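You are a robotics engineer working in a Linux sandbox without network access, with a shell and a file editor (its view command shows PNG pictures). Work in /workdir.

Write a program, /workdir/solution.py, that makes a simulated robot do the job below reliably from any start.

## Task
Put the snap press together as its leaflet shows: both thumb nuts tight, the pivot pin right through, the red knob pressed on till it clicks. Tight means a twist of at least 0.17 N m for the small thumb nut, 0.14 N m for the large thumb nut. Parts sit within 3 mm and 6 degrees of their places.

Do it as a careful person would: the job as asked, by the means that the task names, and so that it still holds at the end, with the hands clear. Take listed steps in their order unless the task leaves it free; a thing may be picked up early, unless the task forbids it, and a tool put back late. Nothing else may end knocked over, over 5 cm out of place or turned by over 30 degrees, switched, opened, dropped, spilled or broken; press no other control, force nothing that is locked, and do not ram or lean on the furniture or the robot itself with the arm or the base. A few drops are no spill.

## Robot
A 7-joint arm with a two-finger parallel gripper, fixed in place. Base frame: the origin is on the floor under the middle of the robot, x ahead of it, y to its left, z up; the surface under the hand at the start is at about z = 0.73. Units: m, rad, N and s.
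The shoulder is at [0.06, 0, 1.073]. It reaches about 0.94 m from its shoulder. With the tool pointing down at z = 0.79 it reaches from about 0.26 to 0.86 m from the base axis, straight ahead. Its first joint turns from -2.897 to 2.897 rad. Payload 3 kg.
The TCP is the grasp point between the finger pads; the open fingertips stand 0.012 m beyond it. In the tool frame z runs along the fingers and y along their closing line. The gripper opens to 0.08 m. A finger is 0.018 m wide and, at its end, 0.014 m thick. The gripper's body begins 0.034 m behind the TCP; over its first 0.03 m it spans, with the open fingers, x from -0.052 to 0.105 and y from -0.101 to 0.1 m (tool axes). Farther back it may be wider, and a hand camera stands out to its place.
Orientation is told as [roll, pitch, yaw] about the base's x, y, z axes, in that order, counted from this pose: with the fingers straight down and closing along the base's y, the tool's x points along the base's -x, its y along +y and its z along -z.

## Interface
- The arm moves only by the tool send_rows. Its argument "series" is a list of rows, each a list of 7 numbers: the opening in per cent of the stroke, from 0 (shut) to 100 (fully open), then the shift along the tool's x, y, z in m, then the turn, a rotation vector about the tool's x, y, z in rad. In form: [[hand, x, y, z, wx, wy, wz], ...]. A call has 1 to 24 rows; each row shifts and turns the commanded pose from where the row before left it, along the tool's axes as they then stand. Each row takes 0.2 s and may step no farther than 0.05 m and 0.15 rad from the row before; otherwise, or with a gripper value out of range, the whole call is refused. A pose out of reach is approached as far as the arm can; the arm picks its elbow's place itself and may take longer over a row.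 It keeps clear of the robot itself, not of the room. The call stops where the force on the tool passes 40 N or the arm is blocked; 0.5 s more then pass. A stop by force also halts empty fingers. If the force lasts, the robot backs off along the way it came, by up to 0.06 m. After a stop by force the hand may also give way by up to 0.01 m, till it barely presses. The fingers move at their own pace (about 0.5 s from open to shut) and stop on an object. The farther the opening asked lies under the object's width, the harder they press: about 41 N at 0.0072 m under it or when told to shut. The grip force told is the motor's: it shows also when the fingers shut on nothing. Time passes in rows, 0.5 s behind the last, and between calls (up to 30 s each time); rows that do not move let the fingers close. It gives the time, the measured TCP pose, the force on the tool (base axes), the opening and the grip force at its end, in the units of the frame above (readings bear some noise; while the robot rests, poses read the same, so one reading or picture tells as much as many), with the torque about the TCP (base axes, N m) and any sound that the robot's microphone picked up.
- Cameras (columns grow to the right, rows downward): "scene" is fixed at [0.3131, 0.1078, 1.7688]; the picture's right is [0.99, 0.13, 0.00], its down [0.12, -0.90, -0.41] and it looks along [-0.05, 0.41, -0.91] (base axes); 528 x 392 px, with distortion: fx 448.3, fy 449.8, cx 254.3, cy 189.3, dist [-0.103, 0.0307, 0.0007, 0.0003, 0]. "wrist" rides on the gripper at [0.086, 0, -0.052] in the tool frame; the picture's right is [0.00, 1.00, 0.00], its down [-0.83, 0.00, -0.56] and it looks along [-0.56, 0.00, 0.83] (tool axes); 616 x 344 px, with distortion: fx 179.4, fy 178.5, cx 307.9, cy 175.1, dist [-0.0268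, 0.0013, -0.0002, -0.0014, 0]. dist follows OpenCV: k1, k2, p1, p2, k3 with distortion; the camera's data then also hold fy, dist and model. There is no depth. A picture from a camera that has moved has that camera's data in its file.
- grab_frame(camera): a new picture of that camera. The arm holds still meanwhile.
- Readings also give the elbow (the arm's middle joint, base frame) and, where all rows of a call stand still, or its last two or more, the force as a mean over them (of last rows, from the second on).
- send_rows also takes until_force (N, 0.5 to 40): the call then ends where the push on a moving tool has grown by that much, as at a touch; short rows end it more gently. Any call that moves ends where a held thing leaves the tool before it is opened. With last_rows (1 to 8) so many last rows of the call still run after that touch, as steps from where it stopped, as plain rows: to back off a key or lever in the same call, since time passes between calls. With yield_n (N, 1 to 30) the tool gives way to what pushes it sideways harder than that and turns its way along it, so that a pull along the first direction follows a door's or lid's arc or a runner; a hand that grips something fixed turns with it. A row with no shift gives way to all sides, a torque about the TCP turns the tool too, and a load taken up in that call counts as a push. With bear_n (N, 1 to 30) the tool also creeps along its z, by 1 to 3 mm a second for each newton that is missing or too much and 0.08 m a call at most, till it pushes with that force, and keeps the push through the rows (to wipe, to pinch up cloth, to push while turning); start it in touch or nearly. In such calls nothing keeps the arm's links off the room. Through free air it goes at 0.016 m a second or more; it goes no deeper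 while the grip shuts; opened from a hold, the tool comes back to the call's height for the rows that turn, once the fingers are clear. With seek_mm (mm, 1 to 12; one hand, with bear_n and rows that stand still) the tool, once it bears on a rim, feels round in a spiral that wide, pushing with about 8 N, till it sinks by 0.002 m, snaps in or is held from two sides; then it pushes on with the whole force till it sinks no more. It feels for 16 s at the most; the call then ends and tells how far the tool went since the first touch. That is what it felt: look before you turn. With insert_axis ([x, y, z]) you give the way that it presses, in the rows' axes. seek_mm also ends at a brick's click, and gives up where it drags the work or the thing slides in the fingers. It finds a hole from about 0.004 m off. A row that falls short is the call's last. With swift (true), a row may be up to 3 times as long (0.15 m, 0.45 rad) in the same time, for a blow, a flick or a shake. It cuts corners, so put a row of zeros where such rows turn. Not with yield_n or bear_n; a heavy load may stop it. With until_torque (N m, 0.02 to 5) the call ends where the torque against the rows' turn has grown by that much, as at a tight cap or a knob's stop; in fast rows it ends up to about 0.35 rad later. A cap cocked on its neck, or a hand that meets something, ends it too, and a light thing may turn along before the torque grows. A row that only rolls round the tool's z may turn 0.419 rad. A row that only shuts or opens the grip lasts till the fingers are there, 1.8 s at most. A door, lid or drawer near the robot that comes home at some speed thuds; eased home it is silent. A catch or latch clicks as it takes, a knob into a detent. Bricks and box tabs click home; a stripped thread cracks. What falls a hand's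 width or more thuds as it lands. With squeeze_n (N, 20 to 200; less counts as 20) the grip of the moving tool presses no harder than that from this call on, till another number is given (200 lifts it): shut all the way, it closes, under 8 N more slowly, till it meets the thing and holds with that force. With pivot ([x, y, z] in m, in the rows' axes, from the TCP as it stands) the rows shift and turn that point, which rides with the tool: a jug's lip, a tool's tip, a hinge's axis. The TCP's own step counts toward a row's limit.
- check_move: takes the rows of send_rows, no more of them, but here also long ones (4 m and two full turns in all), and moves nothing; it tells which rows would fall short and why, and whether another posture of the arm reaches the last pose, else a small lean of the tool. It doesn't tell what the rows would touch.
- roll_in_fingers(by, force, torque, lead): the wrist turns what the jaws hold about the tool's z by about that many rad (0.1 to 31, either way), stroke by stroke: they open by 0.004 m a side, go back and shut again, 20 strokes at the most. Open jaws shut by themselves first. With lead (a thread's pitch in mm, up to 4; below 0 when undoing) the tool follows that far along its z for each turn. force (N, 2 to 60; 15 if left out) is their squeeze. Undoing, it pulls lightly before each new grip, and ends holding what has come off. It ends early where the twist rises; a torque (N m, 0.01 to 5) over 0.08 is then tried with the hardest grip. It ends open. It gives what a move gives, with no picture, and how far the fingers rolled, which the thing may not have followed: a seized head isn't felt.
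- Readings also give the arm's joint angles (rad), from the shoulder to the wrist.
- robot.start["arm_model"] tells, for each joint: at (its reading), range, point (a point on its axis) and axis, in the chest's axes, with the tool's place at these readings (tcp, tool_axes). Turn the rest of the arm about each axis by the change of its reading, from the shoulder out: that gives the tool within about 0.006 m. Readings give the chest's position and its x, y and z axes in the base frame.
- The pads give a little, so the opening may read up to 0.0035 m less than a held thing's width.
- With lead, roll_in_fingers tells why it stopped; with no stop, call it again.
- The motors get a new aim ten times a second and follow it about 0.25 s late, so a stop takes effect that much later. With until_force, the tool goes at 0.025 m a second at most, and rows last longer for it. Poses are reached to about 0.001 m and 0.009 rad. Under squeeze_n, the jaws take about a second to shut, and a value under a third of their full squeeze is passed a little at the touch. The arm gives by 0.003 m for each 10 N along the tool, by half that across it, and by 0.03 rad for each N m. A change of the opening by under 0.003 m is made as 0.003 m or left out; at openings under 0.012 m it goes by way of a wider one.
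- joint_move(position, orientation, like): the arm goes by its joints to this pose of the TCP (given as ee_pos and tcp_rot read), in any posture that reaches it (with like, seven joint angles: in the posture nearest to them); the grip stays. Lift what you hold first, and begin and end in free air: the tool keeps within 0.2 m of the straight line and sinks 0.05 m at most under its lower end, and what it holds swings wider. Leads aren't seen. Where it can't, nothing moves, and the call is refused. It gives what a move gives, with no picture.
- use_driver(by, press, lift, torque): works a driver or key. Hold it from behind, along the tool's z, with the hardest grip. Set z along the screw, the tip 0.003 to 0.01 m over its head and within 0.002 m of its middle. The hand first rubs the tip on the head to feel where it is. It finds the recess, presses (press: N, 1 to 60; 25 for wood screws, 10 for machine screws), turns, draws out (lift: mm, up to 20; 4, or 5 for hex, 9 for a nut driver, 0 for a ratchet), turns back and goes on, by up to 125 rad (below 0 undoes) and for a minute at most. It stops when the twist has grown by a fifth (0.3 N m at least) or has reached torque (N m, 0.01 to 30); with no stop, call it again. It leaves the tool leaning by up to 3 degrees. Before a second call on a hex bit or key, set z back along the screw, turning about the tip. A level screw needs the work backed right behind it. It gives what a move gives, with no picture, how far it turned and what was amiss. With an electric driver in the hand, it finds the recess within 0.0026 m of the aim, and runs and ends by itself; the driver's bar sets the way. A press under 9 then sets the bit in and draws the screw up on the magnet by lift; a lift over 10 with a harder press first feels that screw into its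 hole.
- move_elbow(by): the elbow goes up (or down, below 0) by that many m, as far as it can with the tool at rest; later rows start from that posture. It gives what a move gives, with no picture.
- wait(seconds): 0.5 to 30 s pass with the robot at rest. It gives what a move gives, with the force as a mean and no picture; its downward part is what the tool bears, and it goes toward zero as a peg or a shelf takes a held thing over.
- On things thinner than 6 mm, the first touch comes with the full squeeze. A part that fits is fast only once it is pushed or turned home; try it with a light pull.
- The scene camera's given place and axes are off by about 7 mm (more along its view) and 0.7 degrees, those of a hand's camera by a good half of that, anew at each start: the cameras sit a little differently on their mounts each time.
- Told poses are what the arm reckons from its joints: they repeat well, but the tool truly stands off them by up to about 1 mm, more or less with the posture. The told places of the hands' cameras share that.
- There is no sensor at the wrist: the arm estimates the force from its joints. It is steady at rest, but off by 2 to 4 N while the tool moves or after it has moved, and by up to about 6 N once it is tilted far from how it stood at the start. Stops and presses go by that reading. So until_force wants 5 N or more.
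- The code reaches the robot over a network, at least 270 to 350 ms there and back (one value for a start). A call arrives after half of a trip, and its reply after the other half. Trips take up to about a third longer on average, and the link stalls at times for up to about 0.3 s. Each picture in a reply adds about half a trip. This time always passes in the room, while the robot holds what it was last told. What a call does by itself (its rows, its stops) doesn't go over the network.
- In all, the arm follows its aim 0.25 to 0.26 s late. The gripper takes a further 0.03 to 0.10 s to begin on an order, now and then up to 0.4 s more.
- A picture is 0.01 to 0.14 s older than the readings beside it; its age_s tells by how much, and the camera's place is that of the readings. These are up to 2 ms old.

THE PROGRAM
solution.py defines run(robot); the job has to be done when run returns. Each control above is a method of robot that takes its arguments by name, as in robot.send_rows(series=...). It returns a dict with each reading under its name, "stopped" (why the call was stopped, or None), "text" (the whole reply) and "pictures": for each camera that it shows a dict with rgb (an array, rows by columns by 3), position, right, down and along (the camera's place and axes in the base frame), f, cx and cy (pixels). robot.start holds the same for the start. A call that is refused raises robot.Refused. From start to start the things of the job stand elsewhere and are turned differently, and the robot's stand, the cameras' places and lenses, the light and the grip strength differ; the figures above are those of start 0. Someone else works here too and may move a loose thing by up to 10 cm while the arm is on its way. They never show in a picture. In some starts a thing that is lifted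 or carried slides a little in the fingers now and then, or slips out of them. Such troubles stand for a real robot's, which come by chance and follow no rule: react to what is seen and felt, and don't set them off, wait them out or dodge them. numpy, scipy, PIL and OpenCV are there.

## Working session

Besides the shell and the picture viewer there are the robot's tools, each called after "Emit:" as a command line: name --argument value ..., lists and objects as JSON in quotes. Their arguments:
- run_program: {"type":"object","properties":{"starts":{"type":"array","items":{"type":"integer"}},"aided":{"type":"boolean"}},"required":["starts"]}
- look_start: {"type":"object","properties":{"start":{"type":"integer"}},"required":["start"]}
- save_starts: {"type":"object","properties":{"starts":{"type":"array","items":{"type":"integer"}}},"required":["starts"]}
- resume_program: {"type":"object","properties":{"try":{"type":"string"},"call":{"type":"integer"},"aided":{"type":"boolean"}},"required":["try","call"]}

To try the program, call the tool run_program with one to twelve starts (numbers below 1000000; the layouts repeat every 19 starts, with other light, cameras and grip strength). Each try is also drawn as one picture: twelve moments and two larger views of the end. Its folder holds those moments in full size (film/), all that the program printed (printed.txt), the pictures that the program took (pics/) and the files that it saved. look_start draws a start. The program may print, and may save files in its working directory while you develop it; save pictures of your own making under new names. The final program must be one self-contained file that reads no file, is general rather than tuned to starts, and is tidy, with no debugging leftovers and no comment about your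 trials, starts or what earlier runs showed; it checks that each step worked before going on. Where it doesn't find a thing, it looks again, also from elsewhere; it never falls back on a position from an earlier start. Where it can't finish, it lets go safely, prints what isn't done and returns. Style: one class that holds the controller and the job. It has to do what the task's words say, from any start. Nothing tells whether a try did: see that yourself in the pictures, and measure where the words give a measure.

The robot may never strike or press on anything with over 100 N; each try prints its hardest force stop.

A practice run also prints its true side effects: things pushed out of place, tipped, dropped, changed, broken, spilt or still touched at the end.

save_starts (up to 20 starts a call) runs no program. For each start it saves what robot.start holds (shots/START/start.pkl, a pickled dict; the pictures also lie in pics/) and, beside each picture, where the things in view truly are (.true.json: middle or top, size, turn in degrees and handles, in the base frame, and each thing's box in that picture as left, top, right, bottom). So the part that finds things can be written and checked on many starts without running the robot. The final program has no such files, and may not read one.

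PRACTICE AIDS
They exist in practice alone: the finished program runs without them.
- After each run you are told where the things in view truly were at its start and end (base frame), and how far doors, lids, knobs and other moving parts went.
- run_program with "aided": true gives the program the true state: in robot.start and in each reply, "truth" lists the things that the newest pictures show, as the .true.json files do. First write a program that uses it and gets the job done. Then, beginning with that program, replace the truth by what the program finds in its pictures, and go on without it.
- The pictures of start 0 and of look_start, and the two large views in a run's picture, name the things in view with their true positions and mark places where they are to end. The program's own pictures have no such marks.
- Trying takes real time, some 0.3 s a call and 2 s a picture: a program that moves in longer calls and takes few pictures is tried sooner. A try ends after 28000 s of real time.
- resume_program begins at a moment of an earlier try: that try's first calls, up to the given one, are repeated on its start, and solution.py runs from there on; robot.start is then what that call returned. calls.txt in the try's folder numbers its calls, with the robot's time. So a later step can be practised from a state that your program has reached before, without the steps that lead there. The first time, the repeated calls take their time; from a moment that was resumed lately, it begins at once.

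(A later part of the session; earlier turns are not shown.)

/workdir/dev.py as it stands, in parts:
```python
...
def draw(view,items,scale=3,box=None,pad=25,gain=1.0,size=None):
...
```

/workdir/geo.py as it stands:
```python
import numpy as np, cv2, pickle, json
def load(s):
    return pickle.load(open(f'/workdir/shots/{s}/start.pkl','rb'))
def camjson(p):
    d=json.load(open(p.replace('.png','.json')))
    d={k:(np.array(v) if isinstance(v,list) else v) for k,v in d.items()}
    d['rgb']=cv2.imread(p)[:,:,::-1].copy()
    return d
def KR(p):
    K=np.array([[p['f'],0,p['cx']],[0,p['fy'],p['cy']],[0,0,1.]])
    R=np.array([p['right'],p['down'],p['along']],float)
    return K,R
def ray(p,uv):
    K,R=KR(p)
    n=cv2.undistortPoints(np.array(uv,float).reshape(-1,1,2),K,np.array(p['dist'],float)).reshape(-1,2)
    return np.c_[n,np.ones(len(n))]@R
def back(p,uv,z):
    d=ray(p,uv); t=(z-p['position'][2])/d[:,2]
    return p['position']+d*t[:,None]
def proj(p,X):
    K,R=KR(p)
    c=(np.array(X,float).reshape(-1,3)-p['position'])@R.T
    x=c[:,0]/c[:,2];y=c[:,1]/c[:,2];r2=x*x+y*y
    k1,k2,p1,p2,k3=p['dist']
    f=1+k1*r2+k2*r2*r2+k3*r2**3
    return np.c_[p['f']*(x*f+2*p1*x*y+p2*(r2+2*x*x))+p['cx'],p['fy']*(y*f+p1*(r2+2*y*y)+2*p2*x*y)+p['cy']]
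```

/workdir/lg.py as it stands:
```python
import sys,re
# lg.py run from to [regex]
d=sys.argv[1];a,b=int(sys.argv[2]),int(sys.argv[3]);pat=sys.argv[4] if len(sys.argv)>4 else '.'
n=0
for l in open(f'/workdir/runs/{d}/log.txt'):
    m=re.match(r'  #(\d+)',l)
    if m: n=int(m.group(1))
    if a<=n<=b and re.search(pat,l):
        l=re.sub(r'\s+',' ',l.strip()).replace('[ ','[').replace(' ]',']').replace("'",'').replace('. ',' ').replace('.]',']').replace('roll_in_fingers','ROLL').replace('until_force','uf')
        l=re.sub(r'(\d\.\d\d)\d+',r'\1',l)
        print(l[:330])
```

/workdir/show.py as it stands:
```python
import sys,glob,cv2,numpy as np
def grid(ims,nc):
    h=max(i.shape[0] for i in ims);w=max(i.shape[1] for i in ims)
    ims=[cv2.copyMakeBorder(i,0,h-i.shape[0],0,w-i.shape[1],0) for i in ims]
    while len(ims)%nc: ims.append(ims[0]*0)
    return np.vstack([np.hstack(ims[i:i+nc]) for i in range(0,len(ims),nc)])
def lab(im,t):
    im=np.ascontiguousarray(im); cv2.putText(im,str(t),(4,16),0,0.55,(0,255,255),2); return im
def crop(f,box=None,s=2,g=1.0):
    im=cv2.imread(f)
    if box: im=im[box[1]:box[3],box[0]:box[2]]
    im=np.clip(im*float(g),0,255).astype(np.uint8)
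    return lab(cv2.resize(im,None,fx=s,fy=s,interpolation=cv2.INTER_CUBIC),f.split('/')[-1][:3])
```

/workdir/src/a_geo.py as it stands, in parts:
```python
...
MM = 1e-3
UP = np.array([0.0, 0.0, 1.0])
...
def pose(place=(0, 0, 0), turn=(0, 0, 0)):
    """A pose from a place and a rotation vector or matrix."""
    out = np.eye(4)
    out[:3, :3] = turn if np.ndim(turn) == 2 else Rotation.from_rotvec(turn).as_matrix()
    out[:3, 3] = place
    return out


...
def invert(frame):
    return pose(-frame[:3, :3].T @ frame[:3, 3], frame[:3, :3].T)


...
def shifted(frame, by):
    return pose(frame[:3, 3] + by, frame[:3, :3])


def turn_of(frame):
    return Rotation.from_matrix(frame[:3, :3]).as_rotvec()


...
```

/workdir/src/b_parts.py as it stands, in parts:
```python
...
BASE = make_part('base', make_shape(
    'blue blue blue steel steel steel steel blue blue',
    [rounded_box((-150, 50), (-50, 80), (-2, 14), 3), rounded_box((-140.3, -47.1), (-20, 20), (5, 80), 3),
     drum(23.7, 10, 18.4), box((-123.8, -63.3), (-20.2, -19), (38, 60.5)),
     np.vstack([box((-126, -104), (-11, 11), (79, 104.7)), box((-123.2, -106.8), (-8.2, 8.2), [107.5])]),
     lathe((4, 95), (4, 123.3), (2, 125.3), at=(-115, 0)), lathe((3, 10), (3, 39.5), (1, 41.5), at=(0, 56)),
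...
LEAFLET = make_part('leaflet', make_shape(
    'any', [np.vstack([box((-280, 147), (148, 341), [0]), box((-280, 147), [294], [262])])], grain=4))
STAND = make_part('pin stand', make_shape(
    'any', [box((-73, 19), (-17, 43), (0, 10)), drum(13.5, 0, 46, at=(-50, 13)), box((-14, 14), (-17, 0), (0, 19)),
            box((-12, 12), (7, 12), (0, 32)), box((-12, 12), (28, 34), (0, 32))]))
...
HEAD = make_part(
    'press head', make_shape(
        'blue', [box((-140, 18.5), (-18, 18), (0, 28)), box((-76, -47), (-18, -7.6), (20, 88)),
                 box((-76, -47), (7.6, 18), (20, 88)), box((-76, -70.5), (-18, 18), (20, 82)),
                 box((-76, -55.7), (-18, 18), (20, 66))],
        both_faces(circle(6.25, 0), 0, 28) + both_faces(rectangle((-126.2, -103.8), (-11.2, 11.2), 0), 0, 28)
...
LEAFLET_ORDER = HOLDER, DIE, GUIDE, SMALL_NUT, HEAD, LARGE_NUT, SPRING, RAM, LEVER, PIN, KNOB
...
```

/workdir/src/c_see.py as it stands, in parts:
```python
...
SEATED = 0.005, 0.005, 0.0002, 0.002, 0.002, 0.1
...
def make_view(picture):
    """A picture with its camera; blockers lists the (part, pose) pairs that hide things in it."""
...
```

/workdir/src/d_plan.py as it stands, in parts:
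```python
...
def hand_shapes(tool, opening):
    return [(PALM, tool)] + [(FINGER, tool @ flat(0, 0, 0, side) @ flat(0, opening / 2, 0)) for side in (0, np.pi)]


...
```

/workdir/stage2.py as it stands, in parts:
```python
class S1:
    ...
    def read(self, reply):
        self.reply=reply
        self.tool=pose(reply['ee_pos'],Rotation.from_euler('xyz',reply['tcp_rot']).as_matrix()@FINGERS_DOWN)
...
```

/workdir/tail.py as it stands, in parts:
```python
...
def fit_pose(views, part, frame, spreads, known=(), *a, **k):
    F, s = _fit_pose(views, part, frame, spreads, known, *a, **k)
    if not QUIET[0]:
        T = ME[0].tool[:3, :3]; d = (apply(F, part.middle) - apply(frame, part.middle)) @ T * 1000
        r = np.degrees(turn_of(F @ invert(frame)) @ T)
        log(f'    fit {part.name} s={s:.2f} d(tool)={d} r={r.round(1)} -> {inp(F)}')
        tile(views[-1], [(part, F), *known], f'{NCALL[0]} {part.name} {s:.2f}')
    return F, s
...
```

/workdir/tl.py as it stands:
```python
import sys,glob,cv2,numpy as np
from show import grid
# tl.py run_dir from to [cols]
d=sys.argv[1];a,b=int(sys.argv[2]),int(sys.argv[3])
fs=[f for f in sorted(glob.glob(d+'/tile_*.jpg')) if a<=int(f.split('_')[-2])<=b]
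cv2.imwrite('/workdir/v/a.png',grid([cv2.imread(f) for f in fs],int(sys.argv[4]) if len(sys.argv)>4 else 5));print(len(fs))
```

View /workdir/v/a.png

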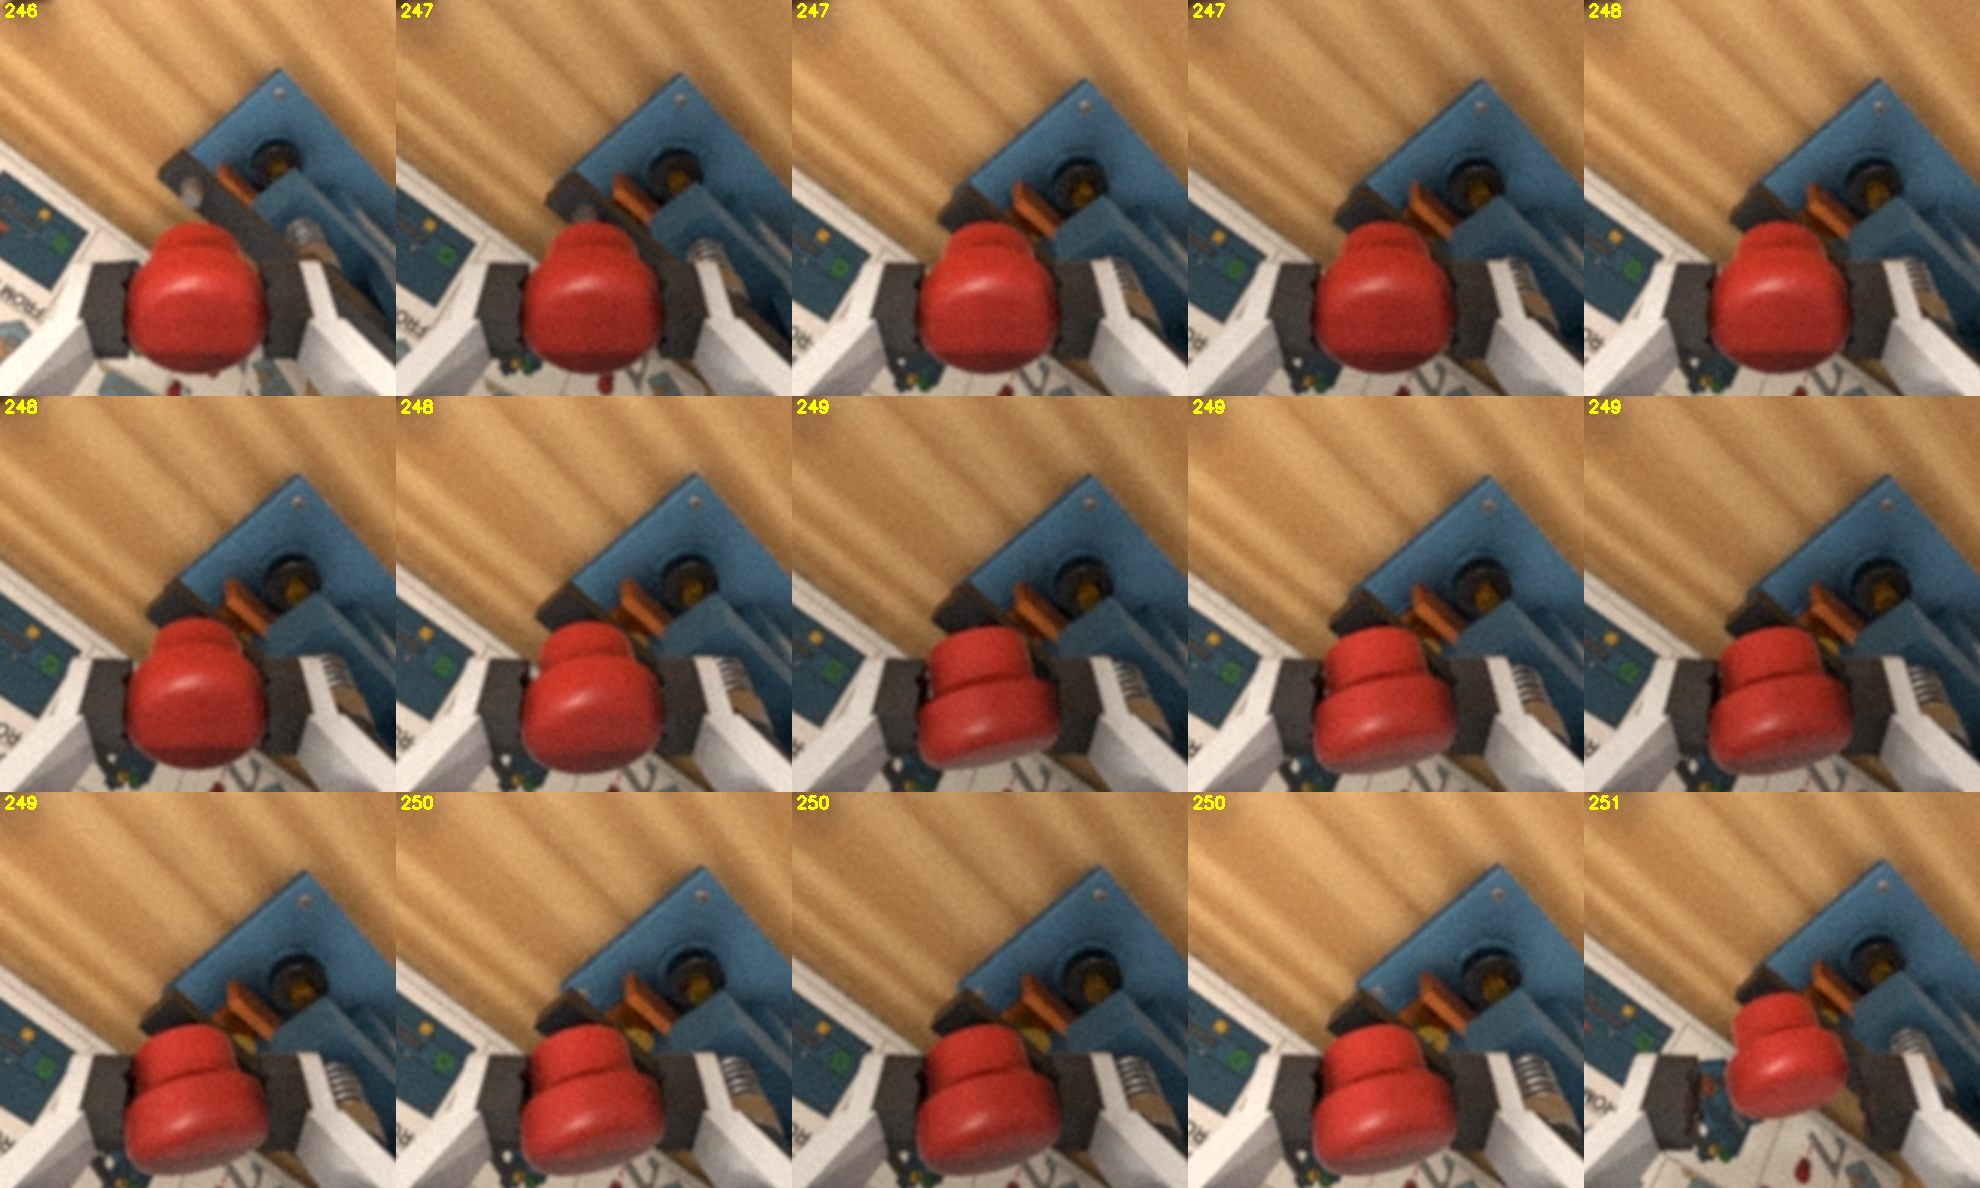

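```bash
cd /workdir && for s in 1 12 0; do echo start $s; grep -E 'fit (small|large) thumb nut s' runs/015_start$s/log.txt | awk 'NR>0{print $2,$5,$(NF-5),$(NF-4),$(NF-3),$(NF-2),$(NF-1),$NF}' | cut -c1-100 | sed -n '5~2p' | head -30 | tr '\n' ';'; echo; done; grep -n '== fit press head' runs/015_start12/log.txt; python3 lg.py 015_start12 1090 1130 | grep -v wait | cut -c1-300; grep search runs/015_start0/log.txt
```

```text
start 1
small s=0.64 [-0.53 55.81 47.72][ 0.1 0.1 29.7];small s=0.67 [-0.36 56.15 30.56][ 0. -0. 29.7];small s=0.70 [-0.54 56.53 30.35][ 0. 0. 29.7];small s=0.57 -> [-0.13 53.32 29.22][-0. 0. 29.7];small s=0.65 -> [-0.06 54.51 27.37][-0. 0. 29.7];small s=0.73 -> [-0.33 55.21 25.92][-0. 0. 29.7];small s=0.80 [-0.02 55.55 25.71][ 0. 0. 29.7];small s=0.77 55.95 25.5 ][ 0. -0. 29.7];small s=0.74 [-0.32 55.76 25.32][ 0. 0. 29.7];small s=0.75 [-0.08 55.83 25.43][ 0. -0. 29.7];small s=0.80 [-0.19 56.18 24.81][ 0. -0. 29.7];large s=0.87 -120.31 -0.87][ 0.2 0. 90. ];large s=0.67 [-113.43 -0.7 150.74][ 0.3 0. 164.7];large s=0.79 [-115.05 -0.65 114.71][ 0.1 -0.2 164.6];large s=0.78 [-114.28 -0.18 114.97][ -0.4 0.3 164.6];large s=0.28 [-114.32 0.67 114.36][ 0.2 0. 164.6];large s=0.26 [-114.59 0.95 113.47][ -0. 0.1 164.6];large s=0.31 [-114.99 0.66 112.53][ 0.1 0. 164.6];large s=0.58 [-115.95 -0.29 109.91][ -0.2 -0.2 164.6];large s=0.73 [-114.77 -0.62 108.37][ -0.4 0.1 164.6];large s=0.66 [-115.05 -0.38 108.76][ -0.4 -0.2 164.6];large s=0.64 [-115.27 -0.57 108.57][ -0.4 -0.1 164.6];large s=0.74 [-115.12 -0.13 108.57][ -0.4 -0.1 164.6];
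start 12
small s=0.75 55.53 48.43][ 0.2 -0.2 15. ];small s=0.77 -> [-0.33 56.56 31.29][-0. -0. 15.];small s=0.90 [-0.57 56.88 30.81][ 0. 0. 15.];small s=0.38 0.26 57.28 30.95][ 0. -0. 15.];small s=0.44 0.81 53.39 31.86][ 0. 0. 15.];small s=0.79 -> [-0.08 55.08 26.56][-0. -0. 15.];small s=0.85 [ 0.01 55.87 25.88][-0. -0. 15.];small s=0.79 -> [-0.02 56.15 25.55][-0. -0. 15.];small s=0.82 [-0.14 56.11 25.71][ 0. 0. 15.];small s=0.80 [-0.21 56.4 25.47][ 0. -0. 15.];small s=0.82 [-0.09 56.27 25.48][ 0. -0. 15.];
start 0
small s=0.71 [-0.19 55.63 47.52][-0.3 -0.2 45. ];small s=0.75 56.84 30.5 ][ 0. -0. 45.];small s=0.77 [-0.42 57.04 30.45][ 0. -0. 45.];small s=0.70 [ 0.04 56.36 27.04][-0. 0. 45.];small s=0.77 -> [-0.38 55.37 26.52][-0. -0. 45.];small s=0.78 -> [-0.11 56.14 25.38][-0. -0. 45.];small s=0.79 [-0.16 56.11 25.39][ 0. -0. 45.];small s=0.80 0.19 55.57 25.56][ 0. 0. 45.];small s=0.81 0.17 55.42 25.59][ 0. 0. 45.];large s=0.84 -> [-72.34 -98.47 -0.62][-0. -0. 45.];large s=0.70 0.29 150.18][ -0. -0.3 -44. ];large s=0.77 0.07 115.32][ 0.3 -0.3 -44. ];large s=0.76 114.9 ][ -0.1 -0.4 -44. ];large s=0.28 113.9 ][ -0.1 0.1 -44. ];large s=0.32 112.6 ][ -0. -0.1 -44. ];large s=0.31 0.06 111.91][ -0.2 0. -44. ];large s=0.26 [-113.81 0.66 111.91][ -0. 0. -44.];large s=0.26 [-114.31 1.44 111.34][ -0. -0. -44.];large s=0.27 2.3 109.57][ -0.1 0. -44. ];large s=0.73 0.08 107.76][ 0. -0.2 -44. ];large s=0.72 -0.15 107.55][ 0.1 -0.2 -44. ];
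1163:== fit press head state 1087
#1091 t1722 2 p=[-321.79 15.95 109.83] F=[-2.9 2.4 1.2] Tz=0.03 w=46.0/0
#1092 t1724 7 {uf: 7} p=[-322.03 15.59 84.23] F=[-2.8 -0.8 0.4] Tz=0.05 w=46.0/0
fit press head s=0.69 d(tool)=[-0.18 0.06 -0.52] r=[0 0.3 0] -> [-264.83 38.36 0.19][-0 -0.3 21]
colour 0.89
#1095 t1728 3 p=[-322.44 16.19 84.73] F=[-2.7 0.6 1.1] Tz=0.00 w=35.9/42
#1096 t1730 3 p=[-322.2 15.66 114.73] F=[-1.9 -0.1 -5.4] Tz=0.04 w=35.9/42
#1097 t1734 15 p=[-61.04 0.29 235.46] F=[-3 2.8 -3.8] Tz=0.03 w=35.9/42
fit press head s=0.63 d(tool)=[0.5 -0.02 -0.67] r=[-0 -2 -0.1] -> [-0.82 0.27 149.3][-0.2 1.9 0.2]
fit base s=0.80 d(tool)=[-0.3 -0.05 -0.24] r=[-0 0 -0] -> [-0.29 0.05 0.25][-0 -0 0]
#1100 t1737 2 p=[-63.6 0.45 216.15] F=[-1.7 0.4 -4.6] Tz=0.00 w=35.9/42
fit press head s=0.58 d(tool)=[0.79 0.18 -0.21] r=[-0.3 2 0.3] -> [1.54 -0.57 134.28][-0.6 -1.8 -0.2]
fit base s=0.89 d(tool)=[0.14 -0.07 -0.14] r=[-0 0 0] -> [0.14 0.05 0.15][-0 -0 -0]
#1103 t1740 1 p=[-62.09 0.54 212.76] F=[-1.8 -1.2 -3.9] Tz=0.02 w=35.9/42
#1104 t1746 24 {uf: 8} p=[-62.39 0.14 167.46] F=[-4.4 -0.7 -1.4] Tz=0.03 w=35.9/42
#1105 t1747 3 {uf: 8} p=[-62.49 0.04 167.16] F=[-3.6 0.3 -0.3] Tz=0.03 w=35.9/41 stopped in row 3: TOUCH
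#1106 t1765 3 {bear_n: 12, seek_mm: 3, insert_axis: [-0.00, 0.00, 0.99]} p=[-64.28 -0.76 166.75] F=[-4.4 3 4.3] Tz=-0.15 w=35.9/42 the tool went since the first touch: [-0.00, 0.00, -0.00]
#1107 t1767 3 {uf: 10} p=[-64.28 -0.56 166.75] F=[-4.2 3.5 -1.3] Tz=-0.11 w=35.9/42 stopped in row 3: TOUCH
#1108 t1770 13 p=[-64.33 -2.02 230.16] F=[-3.4 2.7 -5.2] Tz=-0.07 w=35.9/42
fit press head s=0.64 d(tool)=[0.72 -0.24 -0.54] r=[0.3 0.8 -0.2] -> [1.56 -0.83 149][0.4 -2.2 0.6]
fit base s=0.91 d(tool)=[0.14 -0.06 -0] r=[-0 0 -0] -> [0.15 0.07 0.02][-0 -0 0]
#1111 t1773 1 p=[-62.5 -1.05 216.06] F=[-3.1 0.9 -3.7] Tz=-0.04 w=35.9/42
fit press head s=0.67 d(tool)=[0.13 0.22 0.47] r=[-0.4 -0.1 0.4] -> [0.56 -1.2 131.92][-0.3 -0.2 -0.1]
fit base s=0.85 d(tool)=[-0.15 -0.13 -0.18] r=[-0 0 -0.1] -> [-0.12 0.18 0.2][-0 -0 0.1]
#1114 t1776 1 p=[-62.89 -0.06 212.86] F=[-3.8 -0.8 -3.6] Tz=-0.08 w=35.9/42
#1115 t1780 24 {uf: 8} p=[-62.54 0.09 189.96] F=[-0.9 0.8 -1.9] Tz=0.05 w=35.9/42 stopped in row 16: TOUCH
#1116 t1787 3 {bear_n: 12, seek_mm: 3, insert_axis: [0.00, 0.01, 0.99]} p=[-59.51 0.17 176.16] F=[-1.2 -0.8 -1.5] Tz=-0.02 w=35.9/42 stopped in row 3: it sank and bears again, or is held from two sides; the commanded pose is now the measured one the tool went since the first touch: [0.0, -0.00, -0.0
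#1117 t1789 8 {uf: 10} p=[-59.31 0.17 175.96] F=[-1.5 -1.2 -2.1] Tz=0.01 w=35.9/42 stopped in row 5: TOUCH
#1118 t1792 11 p=[-58.83 -0.31 229.37] F=[-1.7 -1.2 -5.8] Tz=-0.11 w=35.9/42
fit press head s=0.67 d(tool)=[0.17 -0.28 -0.58] r=[0.5 0.2 -0.5] -> [1.74 0.22 144.28][0.1 1.6 0.2]
fit base s=0.78 d(tool)=[-0.51 -0.17 0.07] r=[-0 0 -0] -> [-0.49 0.21 -0.04][-0 -0 0]
#1121 t1795 2 p=[-63.5 0.35 215.45] F=[-0.5 -0.2 -2.5] Tz=-0.06 w=35.9/42
fit press head s=0.66 d(tool)=[0.1 0.26 -0.22] r=[-0.5 -0.1 0.5] -> [-1.11 -0.27 131.42][-0.4 0.5 -0.3]
fit base s=0.87 d(tool)=[-0.31 -0.42 -0.08] r=[-0 0 -0.1] -> [-0.28 0.49 0.1][-0 -0 0.1]
#1124 t1798 1 p=[-63.29 0.64 212.25] F=[-0.4 0.6 -3.4] Tz=0.03 w=35.9/42
#1125 t1802 24 {uf: 8} p=[-62.64 0.99 190.05] F=[-1.4 1.7 -1.8] Tz=0.03 w=35.9/42 stopped in row 15: TOUCH
#1126 t1807 3 {bear_n: 12, seek_mm: 3, insert_axis: [0.01, 0.00, 0.99]} p=[-60 0.47 174.56] F=[-3 -1.8 -1.3] Tz=-0.03 w=35.9/42 stopped in row 3: it sank and bears again, or is held from two sides; the commanded pose is now the measured one the tool went since the first touch: [-0.00, -0.00, -0.01]
#1127 t1809 8 {uf: 10} p=[-60 0.56 174.46] F=[-3.4 -3.2 -0] Tz=-0.05 w=35.9/42 stopped in row 5: TOUCH
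#1128 t1812 11 p=[-60.03 0.98 229.36] F=[-1.6 -0.9 -4.9] Tz=-0.17 w=35.9/42
!! fit press head the press head does not go home
    search base 2.16 [497.24 537.91 731.95][  0.   0. -46.] 0.9s
    search base 2.06 [486.78 539.08 732.19][  0.2  -0.2 -44.9] 1.3s
    search press head 2.51 [-336.64  -64.24   -0.4 ][  -0.    -0.1 -139.5] 0.8s
    search hem guide 2.86 [ -48.12 -175.61   -0.72][-0.  -0.1  7.3] 0.6s
    search large thumb nut 2.94 [-72.3  -98.41  -0.6 ][-0.1 -0.1 45. ] 0.3s
    search palm knob 2.66 [99.18 26.85 -0.51][-0.1 -0.  45. ] 0.3s
    search press lever 2.34 [ 187.65 -189.17   -0.35][ -0.1   0.  141.6] 1.3s
    search die holder 2.74 [-319.43 -259.42   -0.52][-0. -0. 45.] 0.4s
    search pivot pin 2.33 [244.48  -9.04  29.67][-61.2  74.1  61.1] 2.1s
    search small thumb nut 2.87 [-168.32  -85.6    -0.62][-0.1 -0.  45. ] 0.3s
    search lower die 2.56 [-295.5  -181.05   -0.72][-0.1 -0.  45. ] 0.3s
    search press ram 1.51 [-128.66   78.35   12.83][-63.9  61.6  75.9] 11.1s
    search return spring 2.45 [151.96  96.67  -0.4 ][-0.1 -0.  45. ] 0.5s
```

```bash
cd /workdir && python3 tl.py runs/015_start12 1090 1124 5
```

```text
14
```

View /workdir/v/a.png

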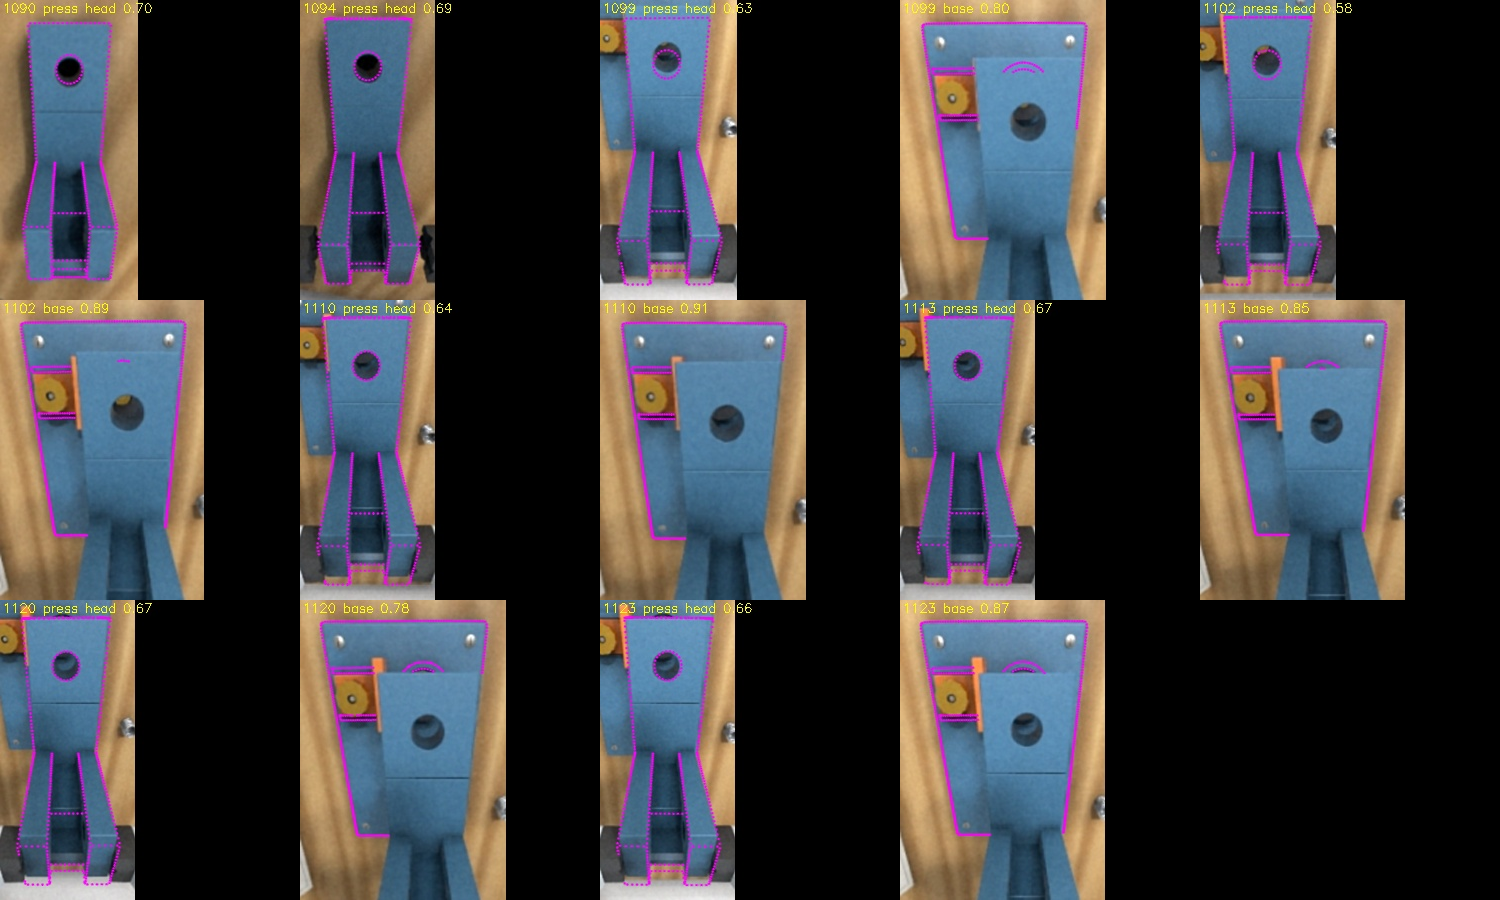

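```bash
cd /workdir && cat >> dev.py <<'E'
ALL={p.name:p for p in (BASE,LEAFLET,STAND,*LEAFLET_ORDER)}
def fmt(M): return f'{(M[:3,3]*1000).round(2)}{np.degrees(turn_of(M)).round(1)}'
def state(run,n):
    st=pickle.load(open(f'/workdir/runs/{run}/state_{n:04d}.pkl','rb'))[1];st['things']={k:(ALL[k],f) for k,f in st['things'].items()};return SimpleNamespace(**st)
def run_views(run,mount):
    """call number -> loader of the wrist view"""
    fs=sorted(glob.glob(f'/workdir/runs/{run}/pics/*_wrist.json'),key=lambda f:int(f.split('/')[-1].split('_')[0]))
    calls=[int(l.split()[0]) for l in open(f'/workdir/runs/{run}/calls.txt') if 'grab_frame' in l]
    allp=sorted([f for f in glob.glob(f'/workdir/runs/{run}/pics/*.json') if 'true' not in f and not f.split('/')[-1].startswith('000_')],key=lambda f:int(f.split('/')[-1].split('_')[0]))
    calls=calls[-len(allp):]
    nominal=pose([0.086,0,-0.052],np.array([[0,1,0],[-.829,0,-.559],[-.559,0,.829]]).T)
    def load(n,width=.03):
        f=allp[calls.index(n)];j=json.load(open(f));j['rgb']=cv2.imread(f[:-4]+'png')[...,::-1].copy()
        v=make_view(j);v.tool=v.camera@invert(nominal);v.camera=v.tool@mount;v.blockers=hand_shapes(v.tool,width);return v
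    return load
E
cat > d7.py <<'E'
exec(open('dev.py').read())
st=state('015_start12',1087);V=run_views('015_start12',st.mount);P=st.things['base'][1]
v=V(1094,.046);H,s=fit_pose([v],HEAD,st.things['press head'][1],SEATED);print(s,fmt(invert(P)@H),fmt(invert(P)@v.tool))
ih=invert(v.tool)@H;print('in hand',fmt(ih))
ims=[]
for n in (1099,1102,1110,1113,1120):
    v=V(n,.036);res=[]
    for dz in (0,2,4,6):
        F,s=fit_pose([v],HEAD,shifted(v.tool@ih,-UP*dz*MM),(.001,.0005,.002,.003,.02,.003),[],(3,2,1.5,1.5),v.tool[:3,:3]);res.append((s,F))
        print(n,dz,round(s,2),fmt(invert(v.tool)@F@invert(ih)))
    ims.append(draw(v,[(HEAD,max(res,key=lambda r:r[0])[1])],size=600))
cv2.imwrite('v/a.png',grid(ims,5))
E
python3 d7.py
```

```text
0.7581544244453933 [-267.07   38.61   -0.47][-0.1  0.1 20.8] [-322.2    16.85   85.2 ][176.9  32.9  -0.5]
in hand [59.71 -0.49 85.34][179.9   0.4  -0.2]
1099 0 0.62 [ 3.8   0.79 -1.38][ 0.1 -2.2 -0.3]
1099 2 0.75 [3.56 0.79 0.81][ 0.1 -0.7 -0.2]
1099 4 0.73 [3.56 0.79 0.81][ 0.1 -0.7 -0.2]
1099 6 0.63 [3.2 0.8 3.1][ 0.1  1.4 -0.2]
1102 0 0.62 [ 3.34  0.72 -1.71][-0.2 -0.3  0. ]
1102 2 0.68 [3.09 0.8  1.47][ 0.1  0.6 -0.1]
1102 4 0.7 [2.94 0.83 1.52][ 0.1  0.3 -0.1]
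1102 6 0.46 [0.51 0.45 4.59][-0.1  2.  -0.1]
1110 0 0.58 [ 3.65  0.75 -1.77][ 0.1 -1.9 -0.1]
1110 2 0.85 [3.31 0.74 1.36][ 0.1 -0.5  0.1]
1110 4 0.85 [3.3  0.74 1.37][ 0.  -0.5  0.1]
1110 6 0.78 [3.03 0.75 2.9 ][-0.   0.8  0.1]
1113 0 0.61 [ 2.82  0.7  -1.82][-0.2  0.1  0.3]
1113 2 0.72 [3.28 0.76 1.38][ 0.  -0.5 -0. ]
1113 4 0.73 [3.25 0.76 1.4 ][ 0.  -0.6 -0. ]
1113 6 0.61 [2.84 0.81 2.94][ 0.1  0.2 -0.1]
1120 0 0.62 [ 3.65  0.75 -1.6 ][ 0.  -2.1  0. ]
1120 2 0.81 [3.32 0.76 1.31][ 0.1 -0.   0.1]
1120 4 0.81 [3.3  0.76 1.32][ 0.1 -0.   0.1]
1120 6 0.75 [3.29 0.8  2.25][0.1 0.1 0. ]
```

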